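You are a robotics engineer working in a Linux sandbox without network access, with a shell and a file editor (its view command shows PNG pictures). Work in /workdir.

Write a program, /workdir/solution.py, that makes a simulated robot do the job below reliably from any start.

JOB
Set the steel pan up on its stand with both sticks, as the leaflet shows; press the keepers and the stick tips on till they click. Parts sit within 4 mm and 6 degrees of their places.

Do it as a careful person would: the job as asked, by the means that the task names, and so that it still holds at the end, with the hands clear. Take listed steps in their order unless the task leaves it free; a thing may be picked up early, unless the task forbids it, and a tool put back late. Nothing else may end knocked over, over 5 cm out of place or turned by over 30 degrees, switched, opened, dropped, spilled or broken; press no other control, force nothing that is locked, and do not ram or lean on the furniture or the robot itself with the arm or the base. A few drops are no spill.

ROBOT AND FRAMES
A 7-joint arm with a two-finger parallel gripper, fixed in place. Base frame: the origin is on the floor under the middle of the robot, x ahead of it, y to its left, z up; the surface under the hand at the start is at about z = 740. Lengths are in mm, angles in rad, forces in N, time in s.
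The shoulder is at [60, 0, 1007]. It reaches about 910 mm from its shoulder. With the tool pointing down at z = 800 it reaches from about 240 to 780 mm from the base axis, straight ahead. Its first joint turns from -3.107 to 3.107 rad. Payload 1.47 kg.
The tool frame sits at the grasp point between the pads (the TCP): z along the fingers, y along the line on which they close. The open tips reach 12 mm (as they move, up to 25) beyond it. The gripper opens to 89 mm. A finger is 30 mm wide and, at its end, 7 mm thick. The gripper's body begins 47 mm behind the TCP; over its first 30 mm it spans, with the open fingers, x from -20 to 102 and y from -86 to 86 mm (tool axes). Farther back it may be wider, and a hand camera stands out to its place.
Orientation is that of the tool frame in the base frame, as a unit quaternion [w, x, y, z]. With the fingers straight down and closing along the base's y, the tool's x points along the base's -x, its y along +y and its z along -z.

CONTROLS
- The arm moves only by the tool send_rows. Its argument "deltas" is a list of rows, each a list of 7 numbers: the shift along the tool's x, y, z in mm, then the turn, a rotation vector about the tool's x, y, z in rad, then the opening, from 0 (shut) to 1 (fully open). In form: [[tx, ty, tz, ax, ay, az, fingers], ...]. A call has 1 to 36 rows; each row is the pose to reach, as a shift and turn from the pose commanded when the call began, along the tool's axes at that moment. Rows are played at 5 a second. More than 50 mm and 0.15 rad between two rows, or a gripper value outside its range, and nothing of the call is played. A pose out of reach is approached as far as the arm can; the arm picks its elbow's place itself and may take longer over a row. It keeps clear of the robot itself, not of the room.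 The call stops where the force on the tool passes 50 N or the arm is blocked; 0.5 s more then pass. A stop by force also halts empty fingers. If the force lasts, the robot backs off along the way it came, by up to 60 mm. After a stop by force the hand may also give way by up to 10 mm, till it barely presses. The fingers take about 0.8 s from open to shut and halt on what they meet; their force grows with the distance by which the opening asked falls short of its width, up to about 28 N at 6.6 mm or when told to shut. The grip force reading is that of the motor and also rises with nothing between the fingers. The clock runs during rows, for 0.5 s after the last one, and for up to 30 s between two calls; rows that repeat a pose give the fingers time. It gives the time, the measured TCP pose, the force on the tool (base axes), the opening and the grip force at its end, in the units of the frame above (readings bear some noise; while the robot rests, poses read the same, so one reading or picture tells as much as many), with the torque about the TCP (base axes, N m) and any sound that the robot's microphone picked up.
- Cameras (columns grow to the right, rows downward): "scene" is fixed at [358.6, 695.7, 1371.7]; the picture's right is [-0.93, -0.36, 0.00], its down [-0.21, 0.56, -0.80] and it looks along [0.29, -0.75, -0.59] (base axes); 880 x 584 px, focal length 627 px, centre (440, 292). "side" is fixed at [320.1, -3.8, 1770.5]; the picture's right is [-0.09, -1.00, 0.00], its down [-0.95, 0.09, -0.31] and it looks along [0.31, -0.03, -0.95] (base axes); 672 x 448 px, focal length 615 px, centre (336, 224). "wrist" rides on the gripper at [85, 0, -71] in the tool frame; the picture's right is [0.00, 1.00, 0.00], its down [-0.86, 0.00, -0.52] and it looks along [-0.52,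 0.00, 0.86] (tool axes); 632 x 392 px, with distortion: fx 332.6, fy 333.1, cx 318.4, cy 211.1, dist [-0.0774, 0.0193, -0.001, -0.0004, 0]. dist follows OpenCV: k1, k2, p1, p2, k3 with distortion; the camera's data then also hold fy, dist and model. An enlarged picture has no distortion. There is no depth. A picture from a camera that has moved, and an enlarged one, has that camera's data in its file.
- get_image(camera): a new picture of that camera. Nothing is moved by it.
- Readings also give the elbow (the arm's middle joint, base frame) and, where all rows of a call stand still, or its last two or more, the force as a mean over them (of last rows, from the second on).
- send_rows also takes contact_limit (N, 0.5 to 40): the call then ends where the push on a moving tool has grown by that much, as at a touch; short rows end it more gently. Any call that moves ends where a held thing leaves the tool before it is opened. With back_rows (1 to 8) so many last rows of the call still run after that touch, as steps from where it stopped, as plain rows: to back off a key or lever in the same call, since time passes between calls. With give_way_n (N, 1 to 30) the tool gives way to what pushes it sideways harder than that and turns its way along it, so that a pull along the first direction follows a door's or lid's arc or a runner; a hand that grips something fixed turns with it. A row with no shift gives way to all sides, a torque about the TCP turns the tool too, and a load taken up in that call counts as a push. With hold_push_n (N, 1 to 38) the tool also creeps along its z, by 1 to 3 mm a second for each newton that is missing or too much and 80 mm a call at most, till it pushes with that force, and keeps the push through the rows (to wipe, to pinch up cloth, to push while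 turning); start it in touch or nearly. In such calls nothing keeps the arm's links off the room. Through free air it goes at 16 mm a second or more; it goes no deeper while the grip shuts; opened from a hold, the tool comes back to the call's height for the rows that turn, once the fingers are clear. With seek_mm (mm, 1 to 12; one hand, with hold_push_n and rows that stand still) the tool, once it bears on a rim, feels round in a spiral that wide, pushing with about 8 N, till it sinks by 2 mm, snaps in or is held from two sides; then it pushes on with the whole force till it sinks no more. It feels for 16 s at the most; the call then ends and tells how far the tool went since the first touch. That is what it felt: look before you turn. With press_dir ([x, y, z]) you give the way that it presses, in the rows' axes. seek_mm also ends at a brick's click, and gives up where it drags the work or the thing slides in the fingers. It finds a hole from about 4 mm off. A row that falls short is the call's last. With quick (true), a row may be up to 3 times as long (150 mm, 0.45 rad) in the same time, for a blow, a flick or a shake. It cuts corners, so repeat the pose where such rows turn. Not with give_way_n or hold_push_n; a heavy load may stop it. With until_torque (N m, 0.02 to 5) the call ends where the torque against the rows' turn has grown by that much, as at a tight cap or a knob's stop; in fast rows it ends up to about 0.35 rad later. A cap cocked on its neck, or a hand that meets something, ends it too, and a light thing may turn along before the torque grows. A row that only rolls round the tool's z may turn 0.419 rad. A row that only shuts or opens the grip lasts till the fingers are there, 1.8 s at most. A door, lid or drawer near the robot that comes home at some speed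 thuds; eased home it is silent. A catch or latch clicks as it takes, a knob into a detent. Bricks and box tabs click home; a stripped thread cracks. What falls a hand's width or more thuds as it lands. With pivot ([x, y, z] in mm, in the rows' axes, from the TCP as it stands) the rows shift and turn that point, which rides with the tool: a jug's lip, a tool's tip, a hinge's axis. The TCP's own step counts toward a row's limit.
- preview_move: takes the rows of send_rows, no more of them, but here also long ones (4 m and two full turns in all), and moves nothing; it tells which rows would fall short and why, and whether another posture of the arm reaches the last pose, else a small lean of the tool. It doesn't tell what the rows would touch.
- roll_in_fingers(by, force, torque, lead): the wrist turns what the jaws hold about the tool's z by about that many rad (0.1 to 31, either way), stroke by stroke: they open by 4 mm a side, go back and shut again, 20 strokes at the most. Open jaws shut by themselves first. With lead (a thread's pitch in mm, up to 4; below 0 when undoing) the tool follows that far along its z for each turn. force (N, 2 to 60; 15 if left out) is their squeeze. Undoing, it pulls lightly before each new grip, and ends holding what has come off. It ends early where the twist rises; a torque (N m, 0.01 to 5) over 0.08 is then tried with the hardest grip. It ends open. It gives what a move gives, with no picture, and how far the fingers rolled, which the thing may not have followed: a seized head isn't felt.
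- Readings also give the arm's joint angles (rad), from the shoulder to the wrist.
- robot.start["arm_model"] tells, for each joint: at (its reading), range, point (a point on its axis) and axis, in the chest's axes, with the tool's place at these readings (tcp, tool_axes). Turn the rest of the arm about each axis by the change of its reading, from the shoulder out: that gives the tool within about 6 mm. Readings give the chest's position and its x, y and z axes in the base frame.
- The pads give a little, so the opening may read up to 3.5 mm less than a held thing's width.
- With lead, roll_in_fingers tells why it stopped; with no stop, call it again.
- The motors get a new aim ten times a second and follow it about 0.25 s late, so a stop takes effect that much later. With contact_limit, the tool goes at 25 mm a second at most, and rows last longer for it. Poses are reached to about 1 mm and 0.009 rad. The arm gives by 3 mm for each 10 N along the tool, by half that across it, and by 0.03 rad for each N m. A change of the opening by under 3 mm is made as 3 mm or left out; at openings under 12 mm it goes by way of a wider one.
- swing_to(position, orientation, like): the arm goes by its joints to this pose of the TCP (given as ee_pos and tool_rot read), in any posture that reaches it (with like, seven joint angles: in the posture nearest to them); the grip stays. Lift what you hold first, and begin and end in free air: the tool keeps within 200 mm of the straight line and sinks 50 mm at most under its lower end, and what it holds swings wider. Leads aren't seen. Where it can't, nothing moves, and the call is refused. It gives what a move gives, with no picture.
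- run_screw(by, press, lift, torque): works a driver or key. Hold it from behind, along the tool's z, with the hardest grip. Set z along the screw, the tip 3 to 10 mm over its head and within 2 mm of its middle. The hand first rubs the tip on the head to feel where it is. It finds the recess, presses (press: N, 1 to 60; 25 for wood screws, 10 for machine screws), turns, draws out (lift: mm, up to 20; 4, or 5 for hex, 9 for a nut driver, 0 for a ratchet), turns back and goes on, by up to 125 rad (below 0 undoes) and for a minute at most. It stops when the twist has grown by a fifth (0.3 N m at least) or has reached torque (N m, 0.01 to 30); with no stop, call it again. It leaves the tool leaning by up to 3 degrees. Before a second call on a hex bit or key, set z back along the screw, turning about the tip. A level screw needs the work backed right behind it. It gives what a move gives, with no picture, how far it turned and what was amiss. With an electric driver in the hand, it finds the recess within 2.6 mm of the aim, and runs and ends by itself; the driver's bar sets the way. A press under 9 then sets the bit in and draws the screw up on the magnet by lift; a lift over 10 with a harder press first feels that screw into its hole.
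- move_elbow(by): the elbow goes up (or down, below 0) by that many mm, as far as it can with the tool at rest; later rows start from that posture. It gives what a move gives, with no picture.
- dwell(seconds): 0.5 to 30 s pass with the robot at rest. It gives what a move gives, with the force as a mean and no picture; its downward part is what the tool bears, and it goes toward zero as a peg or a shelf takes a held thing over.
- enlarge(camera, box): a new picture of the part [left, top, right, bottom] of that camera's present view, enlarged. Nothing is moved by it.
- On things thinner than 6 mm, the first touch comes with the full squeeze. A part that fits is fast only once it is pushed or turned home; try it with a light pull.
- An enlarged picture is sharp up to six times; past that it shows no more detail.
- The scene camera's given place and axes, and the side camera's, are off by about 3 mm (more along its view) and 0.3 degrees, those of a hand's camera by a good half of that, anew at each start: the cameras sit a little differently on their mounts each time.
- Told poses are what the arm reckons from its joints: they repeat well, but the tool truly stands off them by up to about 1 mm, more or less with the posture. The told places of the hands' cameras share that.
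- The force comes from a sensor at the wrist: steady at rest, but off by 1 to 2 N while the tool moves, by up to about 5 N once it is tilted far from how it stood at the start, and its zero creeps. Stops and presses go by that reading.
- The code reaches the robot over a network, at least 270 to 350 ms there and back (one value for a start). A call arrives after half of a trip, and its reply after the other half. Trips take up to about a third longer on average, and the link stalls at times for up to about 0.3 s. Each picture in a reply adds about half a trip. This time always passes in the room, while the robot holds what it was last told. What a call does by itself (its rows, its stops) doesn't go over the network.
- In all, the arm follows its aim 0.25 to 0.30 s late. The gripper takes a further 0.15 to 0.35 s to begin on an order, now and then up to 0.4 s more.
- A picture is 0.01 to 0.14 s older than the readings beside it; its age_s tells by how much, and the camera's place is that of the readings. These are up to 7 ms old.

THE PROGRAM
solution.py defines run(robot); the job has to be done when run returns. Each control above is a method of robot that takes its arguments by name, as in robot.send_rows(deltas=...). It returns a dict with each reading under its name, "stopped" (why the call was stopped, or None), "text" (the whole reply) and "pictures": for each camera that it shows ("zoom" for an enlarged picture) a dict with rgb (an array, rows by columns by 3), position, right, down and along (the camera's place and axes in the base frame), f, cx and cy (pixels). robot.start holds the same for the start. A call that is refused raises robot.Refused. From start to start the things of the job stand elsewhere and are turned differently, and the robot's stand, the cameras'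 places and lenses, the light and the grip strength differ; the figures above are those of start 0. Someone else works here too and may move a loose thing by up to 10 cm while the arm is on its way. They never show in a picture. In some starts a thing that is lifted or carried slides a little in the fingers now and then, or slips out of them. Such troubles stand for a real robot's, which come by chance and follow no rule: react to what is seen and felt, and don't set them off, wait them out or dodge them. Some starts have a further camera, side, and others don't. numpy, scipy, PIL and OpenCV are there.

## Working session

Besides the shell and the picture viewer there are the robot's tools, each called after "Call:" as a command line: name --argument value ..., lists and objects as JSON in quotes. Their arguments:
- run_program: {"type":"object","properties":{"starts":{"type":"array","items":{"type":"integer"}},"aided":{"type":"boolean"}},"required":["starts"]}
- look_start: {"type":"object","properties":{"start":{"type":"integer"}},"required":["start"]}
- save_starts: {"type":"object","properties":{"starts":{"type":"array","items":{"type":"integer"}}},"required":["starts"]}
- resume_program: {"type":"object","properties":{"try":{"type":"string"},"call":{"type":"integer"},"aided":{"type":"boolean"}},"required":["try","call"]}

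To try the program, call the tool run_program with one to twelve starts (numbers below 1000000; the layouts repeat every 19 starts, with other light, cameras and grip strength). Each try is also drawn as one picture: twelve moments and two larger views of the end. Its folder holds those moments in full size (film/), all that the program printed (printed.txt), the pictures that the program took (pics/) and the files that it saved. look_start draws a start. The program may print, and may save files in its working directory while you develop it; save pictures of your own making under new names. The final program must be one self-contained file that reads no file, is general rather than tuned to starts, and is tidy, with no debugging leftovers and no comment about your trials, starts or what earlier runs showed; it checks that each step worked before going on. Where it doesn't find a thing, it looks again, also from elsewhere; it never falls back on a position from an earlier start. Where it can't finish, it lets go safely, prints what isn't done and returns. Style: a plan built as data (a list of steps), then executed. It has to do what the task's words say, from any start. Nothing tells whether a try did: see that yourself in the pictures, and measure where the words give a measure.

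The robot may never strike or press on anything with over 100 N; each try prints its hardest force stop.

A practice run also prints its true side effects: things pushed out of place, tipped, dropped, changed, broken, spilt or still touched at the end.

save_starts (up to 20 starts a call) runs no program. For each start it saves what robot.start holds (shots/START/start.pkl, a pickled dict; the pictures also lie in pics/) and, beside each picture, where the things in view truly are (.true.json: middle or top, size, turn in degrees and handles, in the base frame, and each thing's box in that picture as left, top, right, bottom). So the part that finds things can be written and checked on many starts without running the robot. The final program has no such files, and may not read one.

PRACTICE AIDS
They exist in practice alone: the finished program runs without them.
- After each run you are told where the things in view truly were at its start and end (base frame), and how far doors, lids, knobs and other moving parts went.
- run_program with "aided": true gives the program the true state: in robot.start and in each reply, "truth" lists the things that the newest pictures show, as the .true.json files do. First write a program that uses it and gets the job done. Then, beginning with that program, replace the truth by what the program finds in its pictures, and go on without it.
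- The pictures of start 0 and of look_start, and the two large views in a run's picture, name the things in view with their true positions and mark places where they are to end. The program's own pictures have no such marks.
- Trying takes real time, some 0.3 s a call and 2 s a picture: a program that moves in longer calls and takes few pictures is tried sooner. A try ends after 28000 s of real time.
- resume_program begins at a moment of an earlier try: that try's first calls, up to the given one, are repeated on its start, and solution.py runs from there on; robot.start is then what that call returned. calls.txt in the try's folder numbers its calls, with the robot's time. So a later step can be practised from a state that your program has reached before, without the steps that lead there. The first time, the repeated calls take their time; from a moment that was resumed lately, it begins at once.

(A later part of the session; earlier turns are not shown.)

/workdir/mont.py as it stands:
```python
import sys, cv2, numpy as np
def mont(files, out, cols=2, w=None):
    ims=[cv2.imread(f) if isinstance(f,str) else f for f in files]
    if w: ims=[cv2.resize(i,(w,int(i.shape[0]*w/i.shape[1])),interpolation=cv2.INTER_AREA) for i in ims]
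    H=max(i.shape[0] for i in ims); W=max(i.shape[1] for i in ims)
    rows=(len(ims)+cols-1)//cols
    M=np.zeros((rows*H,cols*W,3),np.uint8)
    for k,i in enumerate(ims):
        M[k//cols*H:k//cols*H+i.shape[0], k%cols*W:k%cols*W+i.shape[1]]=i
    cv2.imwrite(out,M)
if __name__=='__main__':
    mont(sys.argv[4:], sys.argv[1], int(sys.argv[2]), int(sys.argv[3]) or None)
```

```bash
cd /workdir && ls runs runs/010_start0 | head -100 && cat runs/010_start0/log.txt | grep -v -E "route|cpu" | cut -c1-210 | tail -150
```

```text
runs:
002_start0
003_start0
004_start0
005_start0
006_start0
007_start0
008_start0
009_start20
009_start21
009_start22
009_start23
009_start24
009_start25
009_start26
009_start27
009_start28
009_start29
009_start30
009_start31
010_start0

runs/010_start0:
calls.txt
film
film.png
log.txt
o003.jpg
o004.jpg
o005.jpg
o006.jpg
o007.jpg
o008.jpg
o009.jpg
o010.jpg
o011.jpg
o012.jpg
o013.jpg
o014.jpg
o015.jpg
o016.jpg
o017.jpg
o018.jpg
o019.jpg
o020.jpg
o021.jpg
o022.jpg
o023.jpg
o024.jpg
o025.jpg
o026.jpg
o027.jpg
o028.jpg
o029.jpg
o030.jpg
o031.jpg
o032.jpg
o033.jpg
o034.jpg
o035.jpg
o036.jpg
o037.jpg
o038.jpg
o039.jpg
o040.jpg
o041.jpg
o042.jpg
o043.jpg
o044.jpg
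o045.jpg
o046.jpg
o047.jpg
o048.jpg
o049.jpg
o050.jpg
o051.jpg
o052.jpg
o053.jpg
pics
printed.txt
solution.py
  see [20] plinth OK [ 0.2 -0.6 -0.1] [0.  0.  0.1] sup 1.00 col 0.88 at [607.7 -42.9 738.9]
  see [20] fork post OK [-0.   0.   0.1] [-0.1 -0.1 -0.1] sup 1.00 col 0.86 at [ 621.7 -153.3  758.5]
  see [20] fork post NO [-0. -0. -0.] [ 0.  0. -0.] sup 0.00 col -1.00 at [593.1  68.4 758.4]
  mv 124s [611.0, -68.1, 951.7] F [0.0, -0.2, 0.0] w 24.0 j [0.3, 0.3, -0.3, 1.8, -0.4, 1.0, 1.7]  ["joints allow a turn about the tool's z of: [1.396, -4.712]"]
  mv 131s [610.4, -67.9, 829.2] F [0.5, -0.2, -0.2] w 24.0 j [0.3, 0.5, -0.3, 1.9, -0.4, 0.8, 1.8]  ["joints allow a turn about the tool's z of: [2.269, -5.061]"]
  mv 134s [610.6, -68.1, 823.1] F [-0.4, -0.3, 1.4] w 24.0 j [0.3, 0.5, -0.3, 1.9, -0.4, 0.7, 1.8] stopped in row 10: the force on the tool changed by as much as was ask ["joints allow a turn about the tool's z
  mv 136s [610.2, -68.6, 822.8] F [-0.1, 0.1, 0.3] w 30.1 j [0.3, 0.5, -0.3, 2.0, -0.4, 0.7, 1.8]  ["joints allow a turn about the tool's z of: [2.269, -5.061]"]
  mv 139s [605.7, -43.3, 877.2] F [-0.2, -0.1, 0.0] w 30.1 j [0.4, 0.4, -0.3, 1.9, -0.4, 0.9, 1.8]  ["joints allow a turn about the tool's z of: [2.269, -5.061]"]
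  see [21] brace OK [-0.4 -0.2  2.5] [ 0.  -0.2  0.1] sup 0.99 col 0.99 at [607.1 -42.8 791.8]
  chose at [ 596. -332.  825.] roll -59 tilt 0 over 0.0
  mv 143s [597.1, -331.7, 918.2] F [-0.1, 0.5, -0.5] w 19.8 j [-0.3, 0.6, -0.4, 1.3, 0.3, 1.2, 0.9]  ["joints allow a turn about the tool's z of: [2.443, -4.189]"]
  see [22] pan OK [-2.3 -0.8 -0.8] [ 0. -0.  0.] sup 0.97 col 0.97 at [ 685.  -354.3  739.3]
  mv 146s [593.1, -333.3, 872.3] F [0.0, 0.0, 0.0] w 19.8 j [-0.3, 0.7, -0.4, 1.4, 0.3, 1.1, 0.9]  ["joints allow a turn about the tool's z of: [2.443, -4.363]"]
  see [23] pan OK [ 0.2  0.4 -0.2] [-0.  -0.   0.2] sup 0.94 col 0.96 at [ 685.2 -353.9  739. ]
  mv 150s [594.0, -332.7, 823.4] F [0.0, 0.0, -0.2] w 19.8 j [-0.3, 0.7, -0.4, 1.5, 0.3, 1.0, 0.8]  ["joints allow a turn about the tool's z of: [2.443, -4.363]"]
  mv 152s [593.9, -332.8, 823.6] F [-0.1, 0.1, -0.1] w 2.9 j [-0.3, 0.7, -0.4, 1.5, 0.3, 1.0, 0.8]  ["joints allow a turn about the tool's z of: [2.443, -4.363]"]
  mv 155s [593.7, -332.9, 861.2] F [0.1, 0.7, -4.9] w 3.2 j [-0.3, 0.7, -0.4, 1.4, 0.3, 1.1, 0.9]  ["joints allow a turn about the tool's z of: [2.443, -4.363]"]
  mv 161s [598.5, -137.0, 945.5] F [-0.4, 0.2, -4.6] w 3.2 j [-0.1, 0.3, -0.2, 1.7, 0.1, 1.1, -0.4]  ["joints allow a turn about the tool's z of: [4.014, -2.793]"]
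  see [24] pan OK [-0.3  1.8 -0.9] [0.1 0.5 0.8] sup 0.99 col 0.95 at [607.1 -44.  860. ]
  see [24] plinth OK [-1.2  0.9 -0.2] [-0.   0.   0.3] sup 0.95 col 0.77 at [608.5 -41.7 738.7]
  see [24] fork post OK [ 0.1 -0.1  0.4] [ 0.5  0.  -0. ] sup 0.89 col 0.79 at [ 622.9 -152.1  758.7]
  see [24] fork post NO [-0.  0.  0.] [-0.  0.  0.] sup 0.00 col -1.00 at [593.4  69.6 758.3]
  mv 164s [599.0, -134.7, 937.3] F [0.5, 0.8, -4.9] w 3.2 j [-0.1, 0.3, -0.2, 1.7, 0.1, 1.1, -0.4]  ["joints allow a turn about the tool's z of: [4.014, -2.793]"]
  see [25] pan OK [-0.8 -1.5 -0.4] [-0.2  0.3 -0.3] sup 0.98 col 0.97 at [607.9 -41.9 851.7]
  see [25] plinth OK [ 0.2  0.7 -0.1] [-0.   0.  -0.3] sup 0.95 col 0.78 at [609.3 -41.7 738.6]
  see [25] fork post OK [0.1 0.  0.1] [ 0.2 -0.1  0. ] sup 0.98 col 0.79 at [ 623.2 -152.4  758.6]
  see [25] fork post NO [0. 0. 0.] [-0. -0. -0.] sup 0.00 col -1.00 at [594.7  69.6 758.2]
  mv 166s [599.4, -135.8, 937.0] F [-0.3, 0.3, -4.5] w 3.2 j [-0.1, 0.3, -0.2, 1.7, 0.1, 1.1, -0.4]  ["joints allow a turn about the tool's z of: [4.014, -2.793]"]
  see [26] pan OK [ 0.1  0.3 -0.3] [0.2 0.1 0.1] sup 0.99 col 0.98 at [608.5 -42.1 852. ]
  see [26] plinth OK [ 0.2 -0.1 -0.1] [-0.   0.   0.1] sup 0.92 col 0.80 at [609.2 -42.  738.6]
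  see [26] fork post OK [0.1 0.  0.1] [-0.  -0.1 -0. ] sup 0.95 col 0.81 at [ 623.3 -152.7  758.7]
  see [26] fork post NO [0. 0. 0.] [ 0. -0. -0.] sup 0.00 col -1.00 at [594.5  69.4 758.1]
  mv 168s [598.9, -135.3, 936.9] F [0.2, 0.2, -4.6] w 3.2 j [-0.1, 0.3, -0.2, 1.7, 0.1, 1.1, -0.4]  ["joints allow a turn about the tool's z of: [4.014, -2.793]"]
  see [27] pan OK [-0.3 -0.3  0.2] [-0.1  0.  -0.1] sup 0.99 col 0.96 at [608.3 -41.5 852.5]
  see [27] plinth OK [-0.   0.1 -0.1] [-0.   0.  -0.1] sup 0.95 col 0.80 at [609.3 -41.9 738.5]
  see [27] fork post OK [0.1 0.  0. ] [ 0. -0.  0.] sup 0.98 col 0.81 at [ 623.3 -152.7  758.6]
  see [27] fork post NO [-0.  0.  0.] [0. 0. 0.] sup 0.00 col -1.00 at [594.7  69.4 758.1]
  mv 171s [598.8, -135.1, 936.0] F [-0.1, -0.2, -4.4] w 3.2 j [-0.1, 0.3, -0.2, 1.7, 0.1, 1.1, -0.4]  ["joints allow a turn about the tool's z of: [4.014, -2.793]"]
  mv 174s [599.3, -135.1, 921.4] F [-0.4, -0.2, -3.1] w 3.2 j [-0.1, 0.3, -0.2, 1.8, 0.1, 1.1, -0.4]  ["joints allow a turn about the tool's z of: [4.014, -2.793]"]
  mv 176s [599.2, -135.8, 919.0] F [-0.3, 0.3, -5.1] w 3.2 j [-0.1, 0.3, -0.2, 1.8, 0.1, 1.1, -0.4] stopped in row 4: the force on the tool changed by as much as was aske ["joints allow a turn about the tool's 
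  mv 178s [599.0, -134.7, 921.0] F [-0.3, 0.3, 0.2] w 8.0 j [-0.1, 0.3, -0.2, 1.7, 0.1, 1.1, -0.4]  ["joints allow a turn about the tool's z of: [4.014, -2.793]"]
  mv 181s [599.2, -136.3, 980.8] F [-0.3, 0.2, 0.3] w 8.0 j [-0.1, 0.3, -0.2, 1.6, 0.1, 1.2, -0.4]  ["joints allow a turn about the tool's z of: [4.014, -2.618]"]
  see [28] pan NO [-0.9 -1.4 -2.9] [ 1.3 -0.   0.5] sup 0.51 col -1.00 at [608.  -40.8 836.7]
  chose at [512. 307. 767.] roll 74 tilt 0 over 0.0
  mv 186s [513.6, 306.8, 840.3] F [0.1, 0.2, 0.0] w 51.2 j [0.4, 0.4, 0.3, 1.9, -0.1, 0.9, -1.2]  ["joints allow a turn about the tool's z of: [4.887, -2.443]"]
  see [29] keeper OK [ 2.7  1.7 -0.2] [-0.   0.   0.4] sup 1.00 col 0.97 at [509.7 309.  739.7]
  mv 188s [508.9, 309.8, 795.4] F [0.5, 0.5, 0.3] w 51.2 j [0.4, 0.5, 0.2, 1.9, -0.2, 0.7, -1.2]  ["joints allow a turn about the tool's z of: [5.061, -2.443]"]
  see [30] keeper OK [ 0.   0.3 -0.4] [-0.  0.  0.] sup 1.00 col 0.98 at [509.4 308.9 739.3]
  mv 192s [509.7, 308.2, 766.2] F [0.4, 0.3, -0.1] w 51.2 j [0.4, 0.6, 0.2, 1.9, -0.2, 0.7, -1.2]  ["joints allow a turn about the tool's z of: [4.887, -2.443]"]
  mv 194s [509.7, 308.3, 766.5] F [0.3, 0.2, 0.0] w 32.6 j [0.4, 0.6, 0.2, 1.9, -0.2, 0.7, -1.2]  ["joints allow a turn about the tool's z of: [4.887, -2.443]"]
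  mv 196s [509.5, 308.0, 803.7] F [0.0, 0.2, -0.2] w 32.6 j [0.4, 0.5, 0.3, 1.9, -0.2, 0.8, -1.2]  ["joints allow a turn about the tool's z of: [4.887, -2.443]"]
  mv 204s [622.5, -152.7, 991.3] F [-0.1, 0.1, 0.2] w 32.6 j [-0.1, 0.4, -0.2, 1.5, 0.1, 1.3, 1.1]  ["joints allow a turn about the tool's z of: [2.094, -4.363]"]
  mv 206s [623.3, -152.4, 970.4] F [-0.4, -0.1, -0.1] w 32.6 j [-0.1, 0.4, -0.2, 1.5, 0.1, 1.2, 1.1]  ["joints allow a turn about the tool's z of: [2.094, -4.363]"]
  see [31] keeper OK [-0.8  0.  -0.2] [-0.  -2.3 -0. ] sup 0.94 col 0.96 at [ 623.2 -151.7  942.7]
  see [31] plinth OK [ 0.4 -1.1 -0. ] [ 0.   0.  -0.1] sup 0.84 col 0.66 at [608.3 -42.4 738.5]
  see [31] fork post OK [0.  0.1 0.1] [-0.4 -0.   0.1] sup 0.94 col 0.93 at [ 622.4 -153.3  758.7]
  mv 208s [622.7, -155.6, 961.7] F [-0.5, -0.3, 0.3] w 32.6 j [-0.1, 0.4, -0.2, 1.5, 0.1, 1.2, 1.1]  ["joints allow a turn about the tool's z of: [2.094, -4.363]"]
  see [32] keeper OK [ 0.7 -0.   0.1] [-0.  -0.3 -0. ] sup 0.94 col 0.86 at [ 622.5 -154.3  934.1]
  see [32] plinth OK [ 0.5 -0.2  0. ] [-0.  -0.   0.1] sup 0.91 col 0.67 at [608.1 -43.  738.5]
  see [32] fork post OK [-0.   0.   0.1] [-0.  -0.2 -0.1] sup 0.84 col 0.93 at [ 622.3 -153.8  758.8]
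  mv 211s [622.4, -154.7, 961.9] F [0.0, 0.0, 0.0] w 32.6 j [-0.1, 0.4, -0.2, 1.5, 0.1, 1.2, 1.1]  ["joints allow a turn about the tool's z of: [2.094, -4.363]"]
  see [33] keeper OK [-0.3 -0.   0.4] [-0. -0.  0.] sup 1.00 col 0.87 at [ 622.2 -153.1  934.7]
  see [33] plinth OK [-0.3  0.1  0. ] [-0. -0.  0.] sup 0.75 col 0.67 at [608.1 -42.6 738.5]
  see [33] fork post OK [0.  0.  0.1] [0. 0. 0.] sup 0.84 col 0.94 at [ 622.4 -153.5  758.9]
  mv 214s [622.3, -154.9, 945.6] F [0.2, 0.5, 0.0] w 32.6 j [-0.1, 0.4, -0.2, 1.6, 0.1, 1.2, 1.1]  ["joints allow a turn about the tool's z of: [2.094, -4.363]"]
  mv 216s [622.8, -155.3, 942.8] F [0.0, 0.1, 1.2] w 32.6 j [-0.1, 0.4, -0.2, 1.6, 0.1, 1.2, 1.1]  ["joints allow a turn about the tool's z of: [2.094, -4.363]"]
  mv 218s [623.0, -155.2, 942.7] F [-0.2, 0.1, 1.5] w 32.6 j [-0.1, 0.4, -0.2, 1.6, 0.1, 1.2, 1.1] stopped in row 9: the force on the tool changed by as much as was aske ["joints allow a turn about the tool's z
  mv 222s [626.3, -155.7, 931.1] F [-5.6, 0.6, 33.0] w 32.6 j [-0.1, 0.4, -0.2, 1.6, 0.1, 1.1, 1.1]  ["joints allow a turn about the tool's z of: [2.094, -4.363]", 'heard: snap']
  mv 225s [626.1, -155.5, 931.1] F [-0.3, -0.1, -0.1] w 38.7 j [-0.1, 0.4, -0.2, 1.6, 0.1, 1.1, 1.1]  ["joints allow a turn about the tool's z of: [2.094, -4.363]"]
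  mv 228s [622.4, -155.7, 966.1] F [-0.4, 0.3, -0.2] w 38.7 j [-0.1, 0.4, -0.2, 1.5, 0.1, 1.2, 1.1]  ["joints allow a turn about the tool's z of: [2.094, -4.363]"]
  see [34] keeper NO [-0.7 -0.2  2.1] [ 0.1 -0.1  0.1] sup 0.16 col -1.00 at [ 626.2 -154.2  903.9]
  chose at [642. 357. 767.] roll 71 tilt 0 over 0.0
  mv 237s [643.2, 356.7, 841.6] F [-0.5, 0.2, -0.3] w 50.9 j [0.3, 0.9, 0.4, 1.1, -0.3, 1.2, -1.1]  ["joints allow a turn about the tool's z of: [4.538, -2.094]"]
  see [35] keeper OK [ 2.2  1.5 -0.2] [-0.   0.  -0.1] sup 1.00 col 0.98 at [640.2 358.7 739.7]
  mv 239s [640.9, 359.8, 795.8] F [-0.4, -0.3, 0.5] w 50.9 j [0.4, 1.0, 0.4, 1.1, -0.3, 1.1, -1.1]  ["joints allow a turn about the tool's z of: [4.538, -2.094]"]
  see [36] keeper OK [-0.3 -0.2 -0.4] [ 0.   0.  -0.1] sup 1.00 col 0.98 at [640.5 358.4 739.3]
  mv 243s [640.5, 358.2, 766.9] F [0.1, -0.1, 0.2] w 50.9 j [0.3, 1.0, 0.3, 1.1, -0.3, 1.0, -1.1]  ["joints allow a turn about the tool's z of: [4.538, -2.094]"]
  mv 245s [641.1, 358.1, 767.8] F [-0.7, 0.1, 2.0] w 32.6 j [0.3, 1.0, 0.3, 1.1, -0.3, 1.0, -1.1]  ["joints allow a turn about the tool's z of: [4.538, -2.094]"]
  mv 247s [640.0, 357.7, 805.0] F [-0.2, 0.0, -0.2] w 32.6 j [0.3, 1.0, 0.4, 1.1, -0.3, 1.1, -1.1]  ["joints allow a turn about the tool's z of: [4.538, -2.094]"]
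  mv 256s [593.8, 69.2, 970.4] F [-0.4, 0.2, 0.3] w 32.6 j [0.2, 0.2, -0.1, 1.8, 0.0, 1.2, 1.6]  ["joints allow a turn about the tool's z of: [1.571, -4.712]"]
  see [37] keeper OK [-0.4 -0.4 -1.4] [ 0.2 -2.3  0.1] sup 1.00 col 0.99 at [593.4  69.4 941.5]
  see [37] plinth OK [-0.  -0.2  0. ] [ 0.  -0.  -0.1] sup 1.00 col 0.50 at [607.9 -42.7 738.5]
  see [37] fork post OK [-0.1  0.1  0.1] [-0.3 -0.2  0.1] sup 0.89 col 0.83 at [593.5  68.8 758.1]
  mv 258s [594.3, 67.2, 964.1] F [-0.1, 0.2, 0.3] w 32.6 j [0.2, 0.2, -0.1, 1.8, 0.1, 1.2, 1.5]  ["joints allow a turn about the tool's z of: [1.571, -4.712]"]
  see [38] keeper OK [0.3 0.2 0.2] [-0.1 -0.6 -0. ] sup 0.96 col 0.98 at [593.9  68.5 935.4]
  see [38] plinth OK [-0.  -0.1  0. ] [-0.  -0.  -0.1] sup 1.00 col 0.55 at [607.8 -42.6 738.5]
  see [38] fork post OK [-0.   0.1  0. ] [-0.1 -0.1  0.1] sup 1.00 col 0.67 at [593.6  68.9 758.2]
  mv 260s [595.1, 68.4, 962.9] F [-0.1, -0.1, 0.1] w 32.6 j [0.2, 0.2, -0.1, 1.8, 0.1, 1.2, 1.5]  ["joints allow a turn about the tool's z of: [1.571, -4.712]"]
  see [39] keeper OK [-0.2 -0.1  0.1] [0.1 0.1 0. ] sup 0.96 col 0.98 at [594.5  70.1 934.3]
  see [39] plinth OK [-0.  -0.2  0. ] [-0. -0. -0.] sup 1.00 col 0.55 at [607.6 -42.6 738.5]
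  see [39] fork post OK [0.  0.1 0. ] [-0.  -0.   0.1] sup 1.00 col 0.67 at [593.4  68.9 758.2]
  mv 264s [594.8, 68.6, 947.4] F [0.0, -0.4, 0.4] w 32.6 j [0.2, 0.2, -0.1, 1.8, 0.1, 1.1, 1.5]  ["joints allow a turn about the tool's z of: [1.571, -4.712]"]
  mv 265s [594.1, 66.8, 944.0] F [0.2, 0.4, 2.1] w 32.6 j [0.2, 0.2, -0.1, 1.8, 0.1, 1.1, 1.5]  ["joints allow a turn about the tool's z of: [1.571, -4.712]"]
  mv 268s [594.0, 66.4, 944.1] F [0.1, 0.4, 2.9] w 32.6 j [0.2, 0.2, -0.1, 1.8, 0.1, 1.1, 1.5] stopped in row 8: the force on the tool changed by as much as was aske ["joints allow a turn about the tool's z of:
  mv 272s [598.1, 68.2, 930.1] F [-4.1, -0.5, 30.8] w 32.6 j [0.2, 0.3, -0.1, 1.8, 0.1, 1.1, 1.5]  ["joints allow a turn about the tool's z of: [1.571, -4.712]", 'heard: snap']
  mv 274s [597.9, 68.0, 930.1] F [-0.3, 0.1, 0.0] w 38.7 j [0.2, 0.3, -0.1, 1.8, 0.1, 1.1, 1.5]  ["joints allow a turn about the tool's z of: [1.571, -4.712]"]
  mv 278s [593.9, 64.4, 969.0] F [-0.2, 0.3, 0.2] w 38.7 j [0.2, 0.2, -0.1, 1.7, 0.1, 1.2, 1.5]  ["joints allow a turn about the tool's z of: [1.571, -4.712]"]
  see [40] keeper NO [0.1 0.  0.1] [-0.  0. -0.] sup 0.12 col -1.00 at [597.5  69.8 901.5]
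  chose at [728. 172. 877.] roll -9 tilt 0 over 0.0
  mv 282s [727.4, 173.1, 968.6] F [-0.3, 0.1, 0.1] w 28.2 j [0.2, 1.0, 0.1, 0.5, -0.1, 1.6, 0.2]  ["joints allow a turn about the tool's z of: [2.967, -3.316]"]
  see [41] stick OK [ 0. -0.  0.] [ 0.1 -0.1  0. ] sup 0.88 col 0.80 at [728.4 172.2 752. ]
  mv 284s [727.6, 172.2, 924.9] F [-0.1, 0.5, 0.0] w 28.2 j [0.2, 0.9, 0.1, 0.8, -0.1, 1.4, 0.2]  ["joints allow a turn about the tool's z of: [2.967, -3.491]"]
  see [42] stick OK [-0.   0.3 -0. ] [ 0.1  0.1 -0. ] sup 0.93 col 0.83 at [728.3 172.5 752. ]
  mv 289s [727.4, 172.7, 877.1] F [-0.3, 0.5, 0.1] w 28.2 j [0.2, 0.9, 0.1, 1.0, -0.1, 1.3, 0.2]  ["joints allow a turn about the tool's z of: [3.142, -3.491]"]
  mv 291s [727.4, 172.7, 877.4] F [-0.3, 0.2, 0.3] w 9.9 j [0.2, 0.9, 0.1, 1.0, -0.1, 1.3, 0.2]  ["joints allow a turn about the tool's z of: [3.142, -3.491]"]
  mv 294s [727.3, 172.7, 915.7] F [-0.1, 0.1, 0.0] w 9.9 j [0.2, 0.9, 0.1, 0.9, -0.1, 1.4, 0.2]  ["joints allow a turn about the tool's z of: [2.967, -3.491]"]
  mv 301s [588.0, -194.2, 932.7] F [-0.2, 0.3, 0.5] w 9.9 j [-0.2, 0.3, -0.2, 1.7, 0.1, 1.1, -0.8]  ["joints allow a turn about the tool's z of: [4.014, -2.443]"]
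  see [43] stick OK [-0.5  0.2 -0.3] [-0.3 -0.8 -0. ] sup 1.00 col 0.90 at [ 588.  -194.3  807.4]
  see [43] plinth OK [-0.7  1.5 -0.1] [0.  0.  0.3] sup 0.97 col 0.58 at [608.9 -41.8 738.4]
  mv 304s [591.9, -192.7, 922.2] F [-0.4, 0.0, -0.1] w 9.9 j [-0.2, 0.4, -0.2, 1.7, 0.1, 1.1, -0.8]  ["joints allow a turn about the tool's z of: [4.363, -2.443]"]
  see [44] stick OK [-0.1 -0.1 -0.3] [ 0.3 -0.4  0. ] sup 1.00 col 0.89 at [ 589.2 -192.5  796.6]
  see [44] plinth OK [-0.2  0.   0. ] [ 0.  -0.  -0.1] sup 0.95 col 0.67 at [608.9 -41.6 738.4]
  mv 306s [593.3, -191.9, 923.7] F [-0.1, -0.1, 0.5] w 9.9 j [-0.2, 0.4, -0.2, 1.7, 0.1, 1.1, -0.8]  ["joints allow a turn about the tool's z of: [4.363, -2.443]"]
  see [45] stick OK [-0.2 -0.2 -0.2] [-0.  -0.4  0. ] sup 1.00 col 0.86 at [ 590.  -193.1  797.9]
  see [45] plinth OK [-0.   0.2  0. ] [ 0. -0.  0.] sup 0.99 col 0.65 at [609.1 -41.5 738.5]
  mv 310s [593.7, -192.4, 908.0] F [-0.3, 0.1, 0.0] w 9.9 j [-0.2, 0.4, -0.2, 1.7, 0.1, 1.1, -0.8]  ["joints allow a turn about the tool's z of: [4.363, -2.443]"]
  mv 312s [594.0, -191.4, 887.7] F [-0.4, 0.4, -0.2] w 9.9 j [-0.2, 0.4, -0.2, 1.7, 0.0, 1.0, -0.8]  ["joints allow a turn about the tool's z of: [4.363, -2.443]"]
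  mv 314s [594.3, -191.6, 886.1] F [-0.5, 0.0, 0.8] w 9.9 j [-0.2, 0.4, -0.2, 1.7, 0.1, 1.0, -0.8] stopped in row 9: the force on the tool changed by as much as was aske ["joints allow a turn about the tool's z
  mv 316s [594.2, -190.8, 886.1] F [-0.1, -0.4, 0.6] w 15.7 j [-0.2, 0.4, -0.2, 1.7, 0.1, 1.0, -0.8]  ["joints allow a turn about the tool's z of: [4.363, -2.443]"]
  mv 320s [595.5, -190.7, 945.7] F [-0.3, 0.3, 0.4] w 15.7 j [-0.2, 0.4, -0.2, 1.6, 0.0, 1.2, -0.8]  ["joints allow a turn about the tool's z of: [4.363, -2.443]"]
  see [46] stick OK [-0.  -0.2 -0.2] [-0.1 -0.   0. ] sup 0.96 col 0.76 at [ 590.6 -192.8  760.1]
  chose at [722. 227. 877.] roll 1 tilt 0 over 0.0
  mv 324s [712.1, 224.7, 972.7] F [-0.4, 0.1, -0.1] w 27.5 j [0.3, 1.1, 0.0, 0.4, -0.0, 1.7, -0.0]  ['out of reach, approached as far as the arm can: row 14 (row 14: the arm is stretched; short by 9.0 mm and 0.
  see [47] stick OK [-0.1  0.3  0. ] [ 0.1 -0.1 -0. ] sup 0.90 col 0.69 at [722.8 227.3 752. ]
  mv 327s [722.1, 227.6, 926.5] F [-0.1, 0.5, 0.4] w 27.5 j [0.3, 1.0, 0.1, 0.6, -0.0, 1.5, -0.0]  ["joints allow a turn about the tool's z of: [3.142, -3.142]"]
  see [48] stick OK [ 0.1  0.2 -0. ] [ 0.1  0.1 -0. ] sup 0.98 col 0.85 at [722.8 227.5 751.9]
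  mv 332s [723.0, 226.4, 876.9] F [0.0, -0.2, 0.2] w 27.5 j [0.3, 1.0, 0.1, 0.8, -0.0, 1.3, -0.0]  ["joints allow a turn about the tool's z of: [3.316, -3.142]"]
  mv 334s [722.9, 226.4, 876.8] F [0.0, -0.3, 0.4] w 9.9 j [0.3, 1.0, 0.1, 0.8, -0.0, 1.3, -0.0]  ["joints allow a turn about the tool's z of: [3.316, -3.142]"]
  mv 336s [722.3, 226.3, 914.8] F [0.0, 0.2, 0.2] w 9.9 j [0.3, 1.0, 0.1, 0.7, -0.0, 1.5, -0.0]  ["joints allow a turn about the tool's z of: [3.142, -3.142]"]
  mv 339s [552.7, 100.8, 930.3] F [0.2, 0.1, 0.4] w 9.9 j [0.2, 0.1, -0.0, 2.0, 0.0, 1.0, 0.3]  ["joints allow a turn about the tool's z of: [2.793, -3.316]"]
  see [49] stick OK [-0.9 -0.   0.1] [ 0.1 -0.5 -0. ] sup 1.00 col 0.92 at [552.1 101.4 805.4]
  see [49] plinth OK [0.5 0.1 0.1] [-0.   0.  -0.1] sup 0.95 col 0.65 at [609.3 -42.  738.5]
  mv 341s [554.8, 99.2, 922.9] F [-0.1, 0.4, 0.7] w 9.9 j [0.2, 0.2, -0.0, 2.0, 0.0, 1.0, 0.3]  ["joints allow a turn about the tool's z of: [2.793, -3.316]"]
  see [50] stick OK [-0.2  0.  -0.2] [ 0.  -0.2 -0. ] sup 1.00 col 0.89 at [552.7  99.2 797.8]
  see [50] plinth OK [ 0.2 -0.   0. ] [ 0.  0. -0.] sup 1.00 col 0.70 at [609.3 -42.2 738.6]
  mv 345s [555.0, 99.1, 908.0] F [-0.2, 0.1, 0.3] w 9.9 j [0.2, 0.2, -0.0, 2.0, 0.0, 1.0, 0.3]  ["joints allow a turn about the tool's z of: [2.793, -3.491]"]
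  mv 347s [554.8, 100.0, 887.2] F [-0.3, -0.1, 0.3] w 9.9 j [0.2, 0.2, -0.0, 2.0, 0.0, 0.9, 0.3]  ["joints allow a turn about the tool's z of: [2.793, -3.491]"]
  mv 350s [555.3, 100.0, 885.3] F [0.2, 0.4, 0.4] w 9.9 j [0.2, 0.2, -0.0, 2.0, 0.0, 0.9, 0.3] stopped in row 9: the force on the tool changed by as much as was aske ["joints allow a turn about the tool's z of:
  mv 351s [554.9, 99.9, 885.6] F [-0.2, 0.2, 1.8] w 15.7 j [0.2, 0.2, -0.0, 2.0, 0.0, 0.9, 0.3]  ["joints allow a turn about the tool's z of: [2.793, -3.491]"]
  mv 355s [555.1, 99.3, 945.5] F [-0.1, -0.2, -0.1] w 15.7 j [0.2, 0.1, -0.0, 1.9, 0.0, 1.1, 0.3]  ["joints allow a turn about the tool's z of: [2.793, -3.316]"]
  see [51] stick OK [ 0.1 -0.6 -0.5] [ 0.3  0.1 -0. ] sup 1.00 col 0.87 at [552.   99.6 760. ]
  chose at [593. 231. 768.] roll 7 tilt 0 over 0.0
  mv 358s [593.3, 231.5, 839.3] F [-0.4, 0.1, 0.2] w 36.8 j [0.3, 0.5, 0.1, 1.7, -0.1, 0.9, -0.1]  ["joints allow a turn about the tool's z of: [3.665, -3.491]"]
  see [52] stick tip OK [-0.6  1.2  0. ] [-0. -0. -0.] sup 1.00 col 0.95 at [592.  231.9 740. ]
  mv 360s [592.7, 231.4, 797.5] F [0.0, 0.1, 0.6] w 36.8 j [0.3, 0.6, 0.1, 1.8, -0.1, 0.8, -0.1]  ["joints allow a turn about the tool's z of: [3.665, -3.491]"]
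  see [53] stick tip OK [ 0.1 -0.2 -0. ] [ 0. -0. -0.] sup 1.00 col 0.95 at [592.2 231.8 740. ]
  mv 364s [591.9, 232.0, 767.8] F [-0.3, 0.1, 0.7] w 36.8 j [0.3, 0.6, 0.1, 1.8, -0.1, 0.7, -0.1]  ["joints allow a turn about the tool's z of: [3.665, -3.491]"]
  mv 366s [591.9, 232.0, 767.6] F [-0.4, 0.0, 0.6] w 13.4 j [0.3, 0.6, 0.1, 1.8, -0.1, 0.7, -0.1]  ["joints allow a turn about the tool's z of: [3.665, -3.491]"]
  TROUBLE in pick the fingers closed to 13.4 mm on the stick tip
  TROUBLE in perform the fingers closed to 13.4 mm on the stick tip
```

View /workdir/start0/pics/000_scene.png

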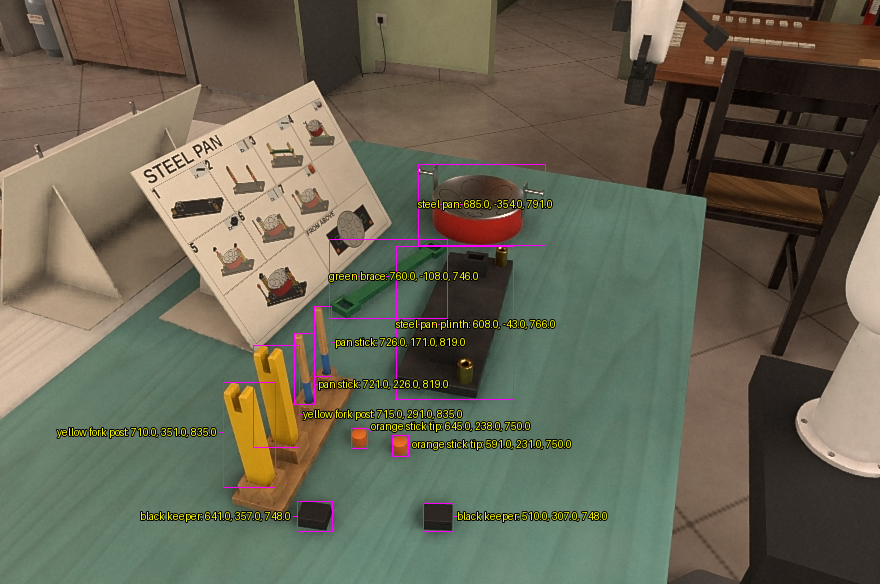

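```bash
cd /workdir && ls v pics runs/00[2-8]_start0/pics | head -150; cat runs/010_start0/calls.txt | tail -30
```

```text
pics:

runs/002_start0/pics:
000_scene.json
000_scene.png
000_side.json
000_side.png
000_wrist.json
000_wrist.png
001_zoom.json
001_zoom.png
002_zoom.json
002_zoom.png
003_zoom.json
003_zoom.png
004_zoom.json
004_zoom.png
005_zoom.json
005_zoom.png
006_zoom.json
006_zoom.png
007_zoom.json
007_zoom.png
008_zoom.json
008_zoom.png
009_zoom.json
009_zoom.png
010_zoom.json
010_zoom.png
012_zoom.json
012_zoom.png
013_zoom.json
013_zoom.png
014_zoom.json
014_zoom.png
015_zoom.json
015_zoom.png

runs/003_start0/pics:
000_scene.json
000_scene.png
000_side.json
000_side.png
000_wrist.json
000_wrist.png
004_wrist.json
004_wrist.png
005_wrist.json
005_wrist.png
007_wrist.json
007_wrist.png
008_zoom.json
008_zoom.png
011_wrist.json
011_wrist.png
012_zoom.json
012_zoom.png
014_wrist.json
014_wrist.png
015_zoom.json
015_zoom.png
018_wrist.json
018_wrist.png
019_zoom.json
019_zoom.png
023_wrist.json
023_wrist.png
024_zoom.json
024_zoom.png
026_wrist.json
026_wrist.png
027_zoom.json
027_zoom.png
031_wrist.json
031_wrist.png
032_zoom.json
032_zoom.png
035_wrist.json
035_wrist.png
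036_zoom.json
036_zoom.png
040_wrist.json
040_wrist.png
041_zoom.json
041_zoom.png
045_wrist.json
045_wrist.png
046_zoom.json
046_zoom.png
048_wrist.json
048_wrist.png
049_zoom.json
049_zoom.png
052_wrist.json
052_wrist.png
053_zoom.json
053_zoom.png
056_wrist.json
056_wrist.png
057_zoom.json
057_zoom.png
058_scene.json
058_scene.png
059_side.json
059_side.png

runs/004_start0/pics:
000_scene.json
000_scene.png
000_side.json
000_side.png
000_wrist.json
000_wrist.png
008_zoom.json
008_zoom.png
009_wrist.json
009_wrist.png
011_zoom.json
011_zoom.png
012_wrist.json
012_wrist.png
015_zoom.json
015_zoom.png
016_wrist.json
016_wrist.png
018_zoom.json
018_zoom.png
019_wrist.json
019_wrist.png
020_zoom.json
020_zoom.png
024_zoom.json
024_zoom.png
025_zoom.json
025_zoom.png
057_wrist.json
057_wrist.png
058_zoom.json
058_zoom.png

runs/005_start0/pics:
000_scene.json
000_scene.png
000_side.json
000_side.png
000_wrist.json
000_wrist.png
072_wrist.json
072_wrist.png
074_zoom.json
138 306.5 s get_image
139 309.9 s send_rows
140 311.8 s send_rows
141 314.5 s send_rows
142 316.2 s send_rows
143 319.5 s send_rows
144 319.9 s get_image
145 324.4 s send_rows
146 324.7 s get_image
147 326.7 s send_rows
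148 327.0 s get_image
149 331.8 s send_rows
150 333.7 s send_rows
151 336.0 s send_rows
152 338.9 s send_rows
153 339.2 s get_image
154 341.0 s send_rows
155 341.4 s get_image
156 344.7 s send_rows
157 346.8 s send_rows
158 349.6 s send_rows
159 351.3 s send_rows
160 354.6 s send_rows
161 354.9 s get_image
162 358.4 s send_rows
163 358.7 s get_image
164 360.4 s send_rows
165 360.8 s get_image
166 364.1 s send_rows
167 366.1 s send_rows
```

```bash
cd /workdir && python3 mont.py v/leaf.png 4 440 runs/002_start0/pics/00[1-9]_zoom.png runs/002_start0/pics/01*_zoom.png; ls v
```

```text
a.png
b.png
c.png
leaf.png
```

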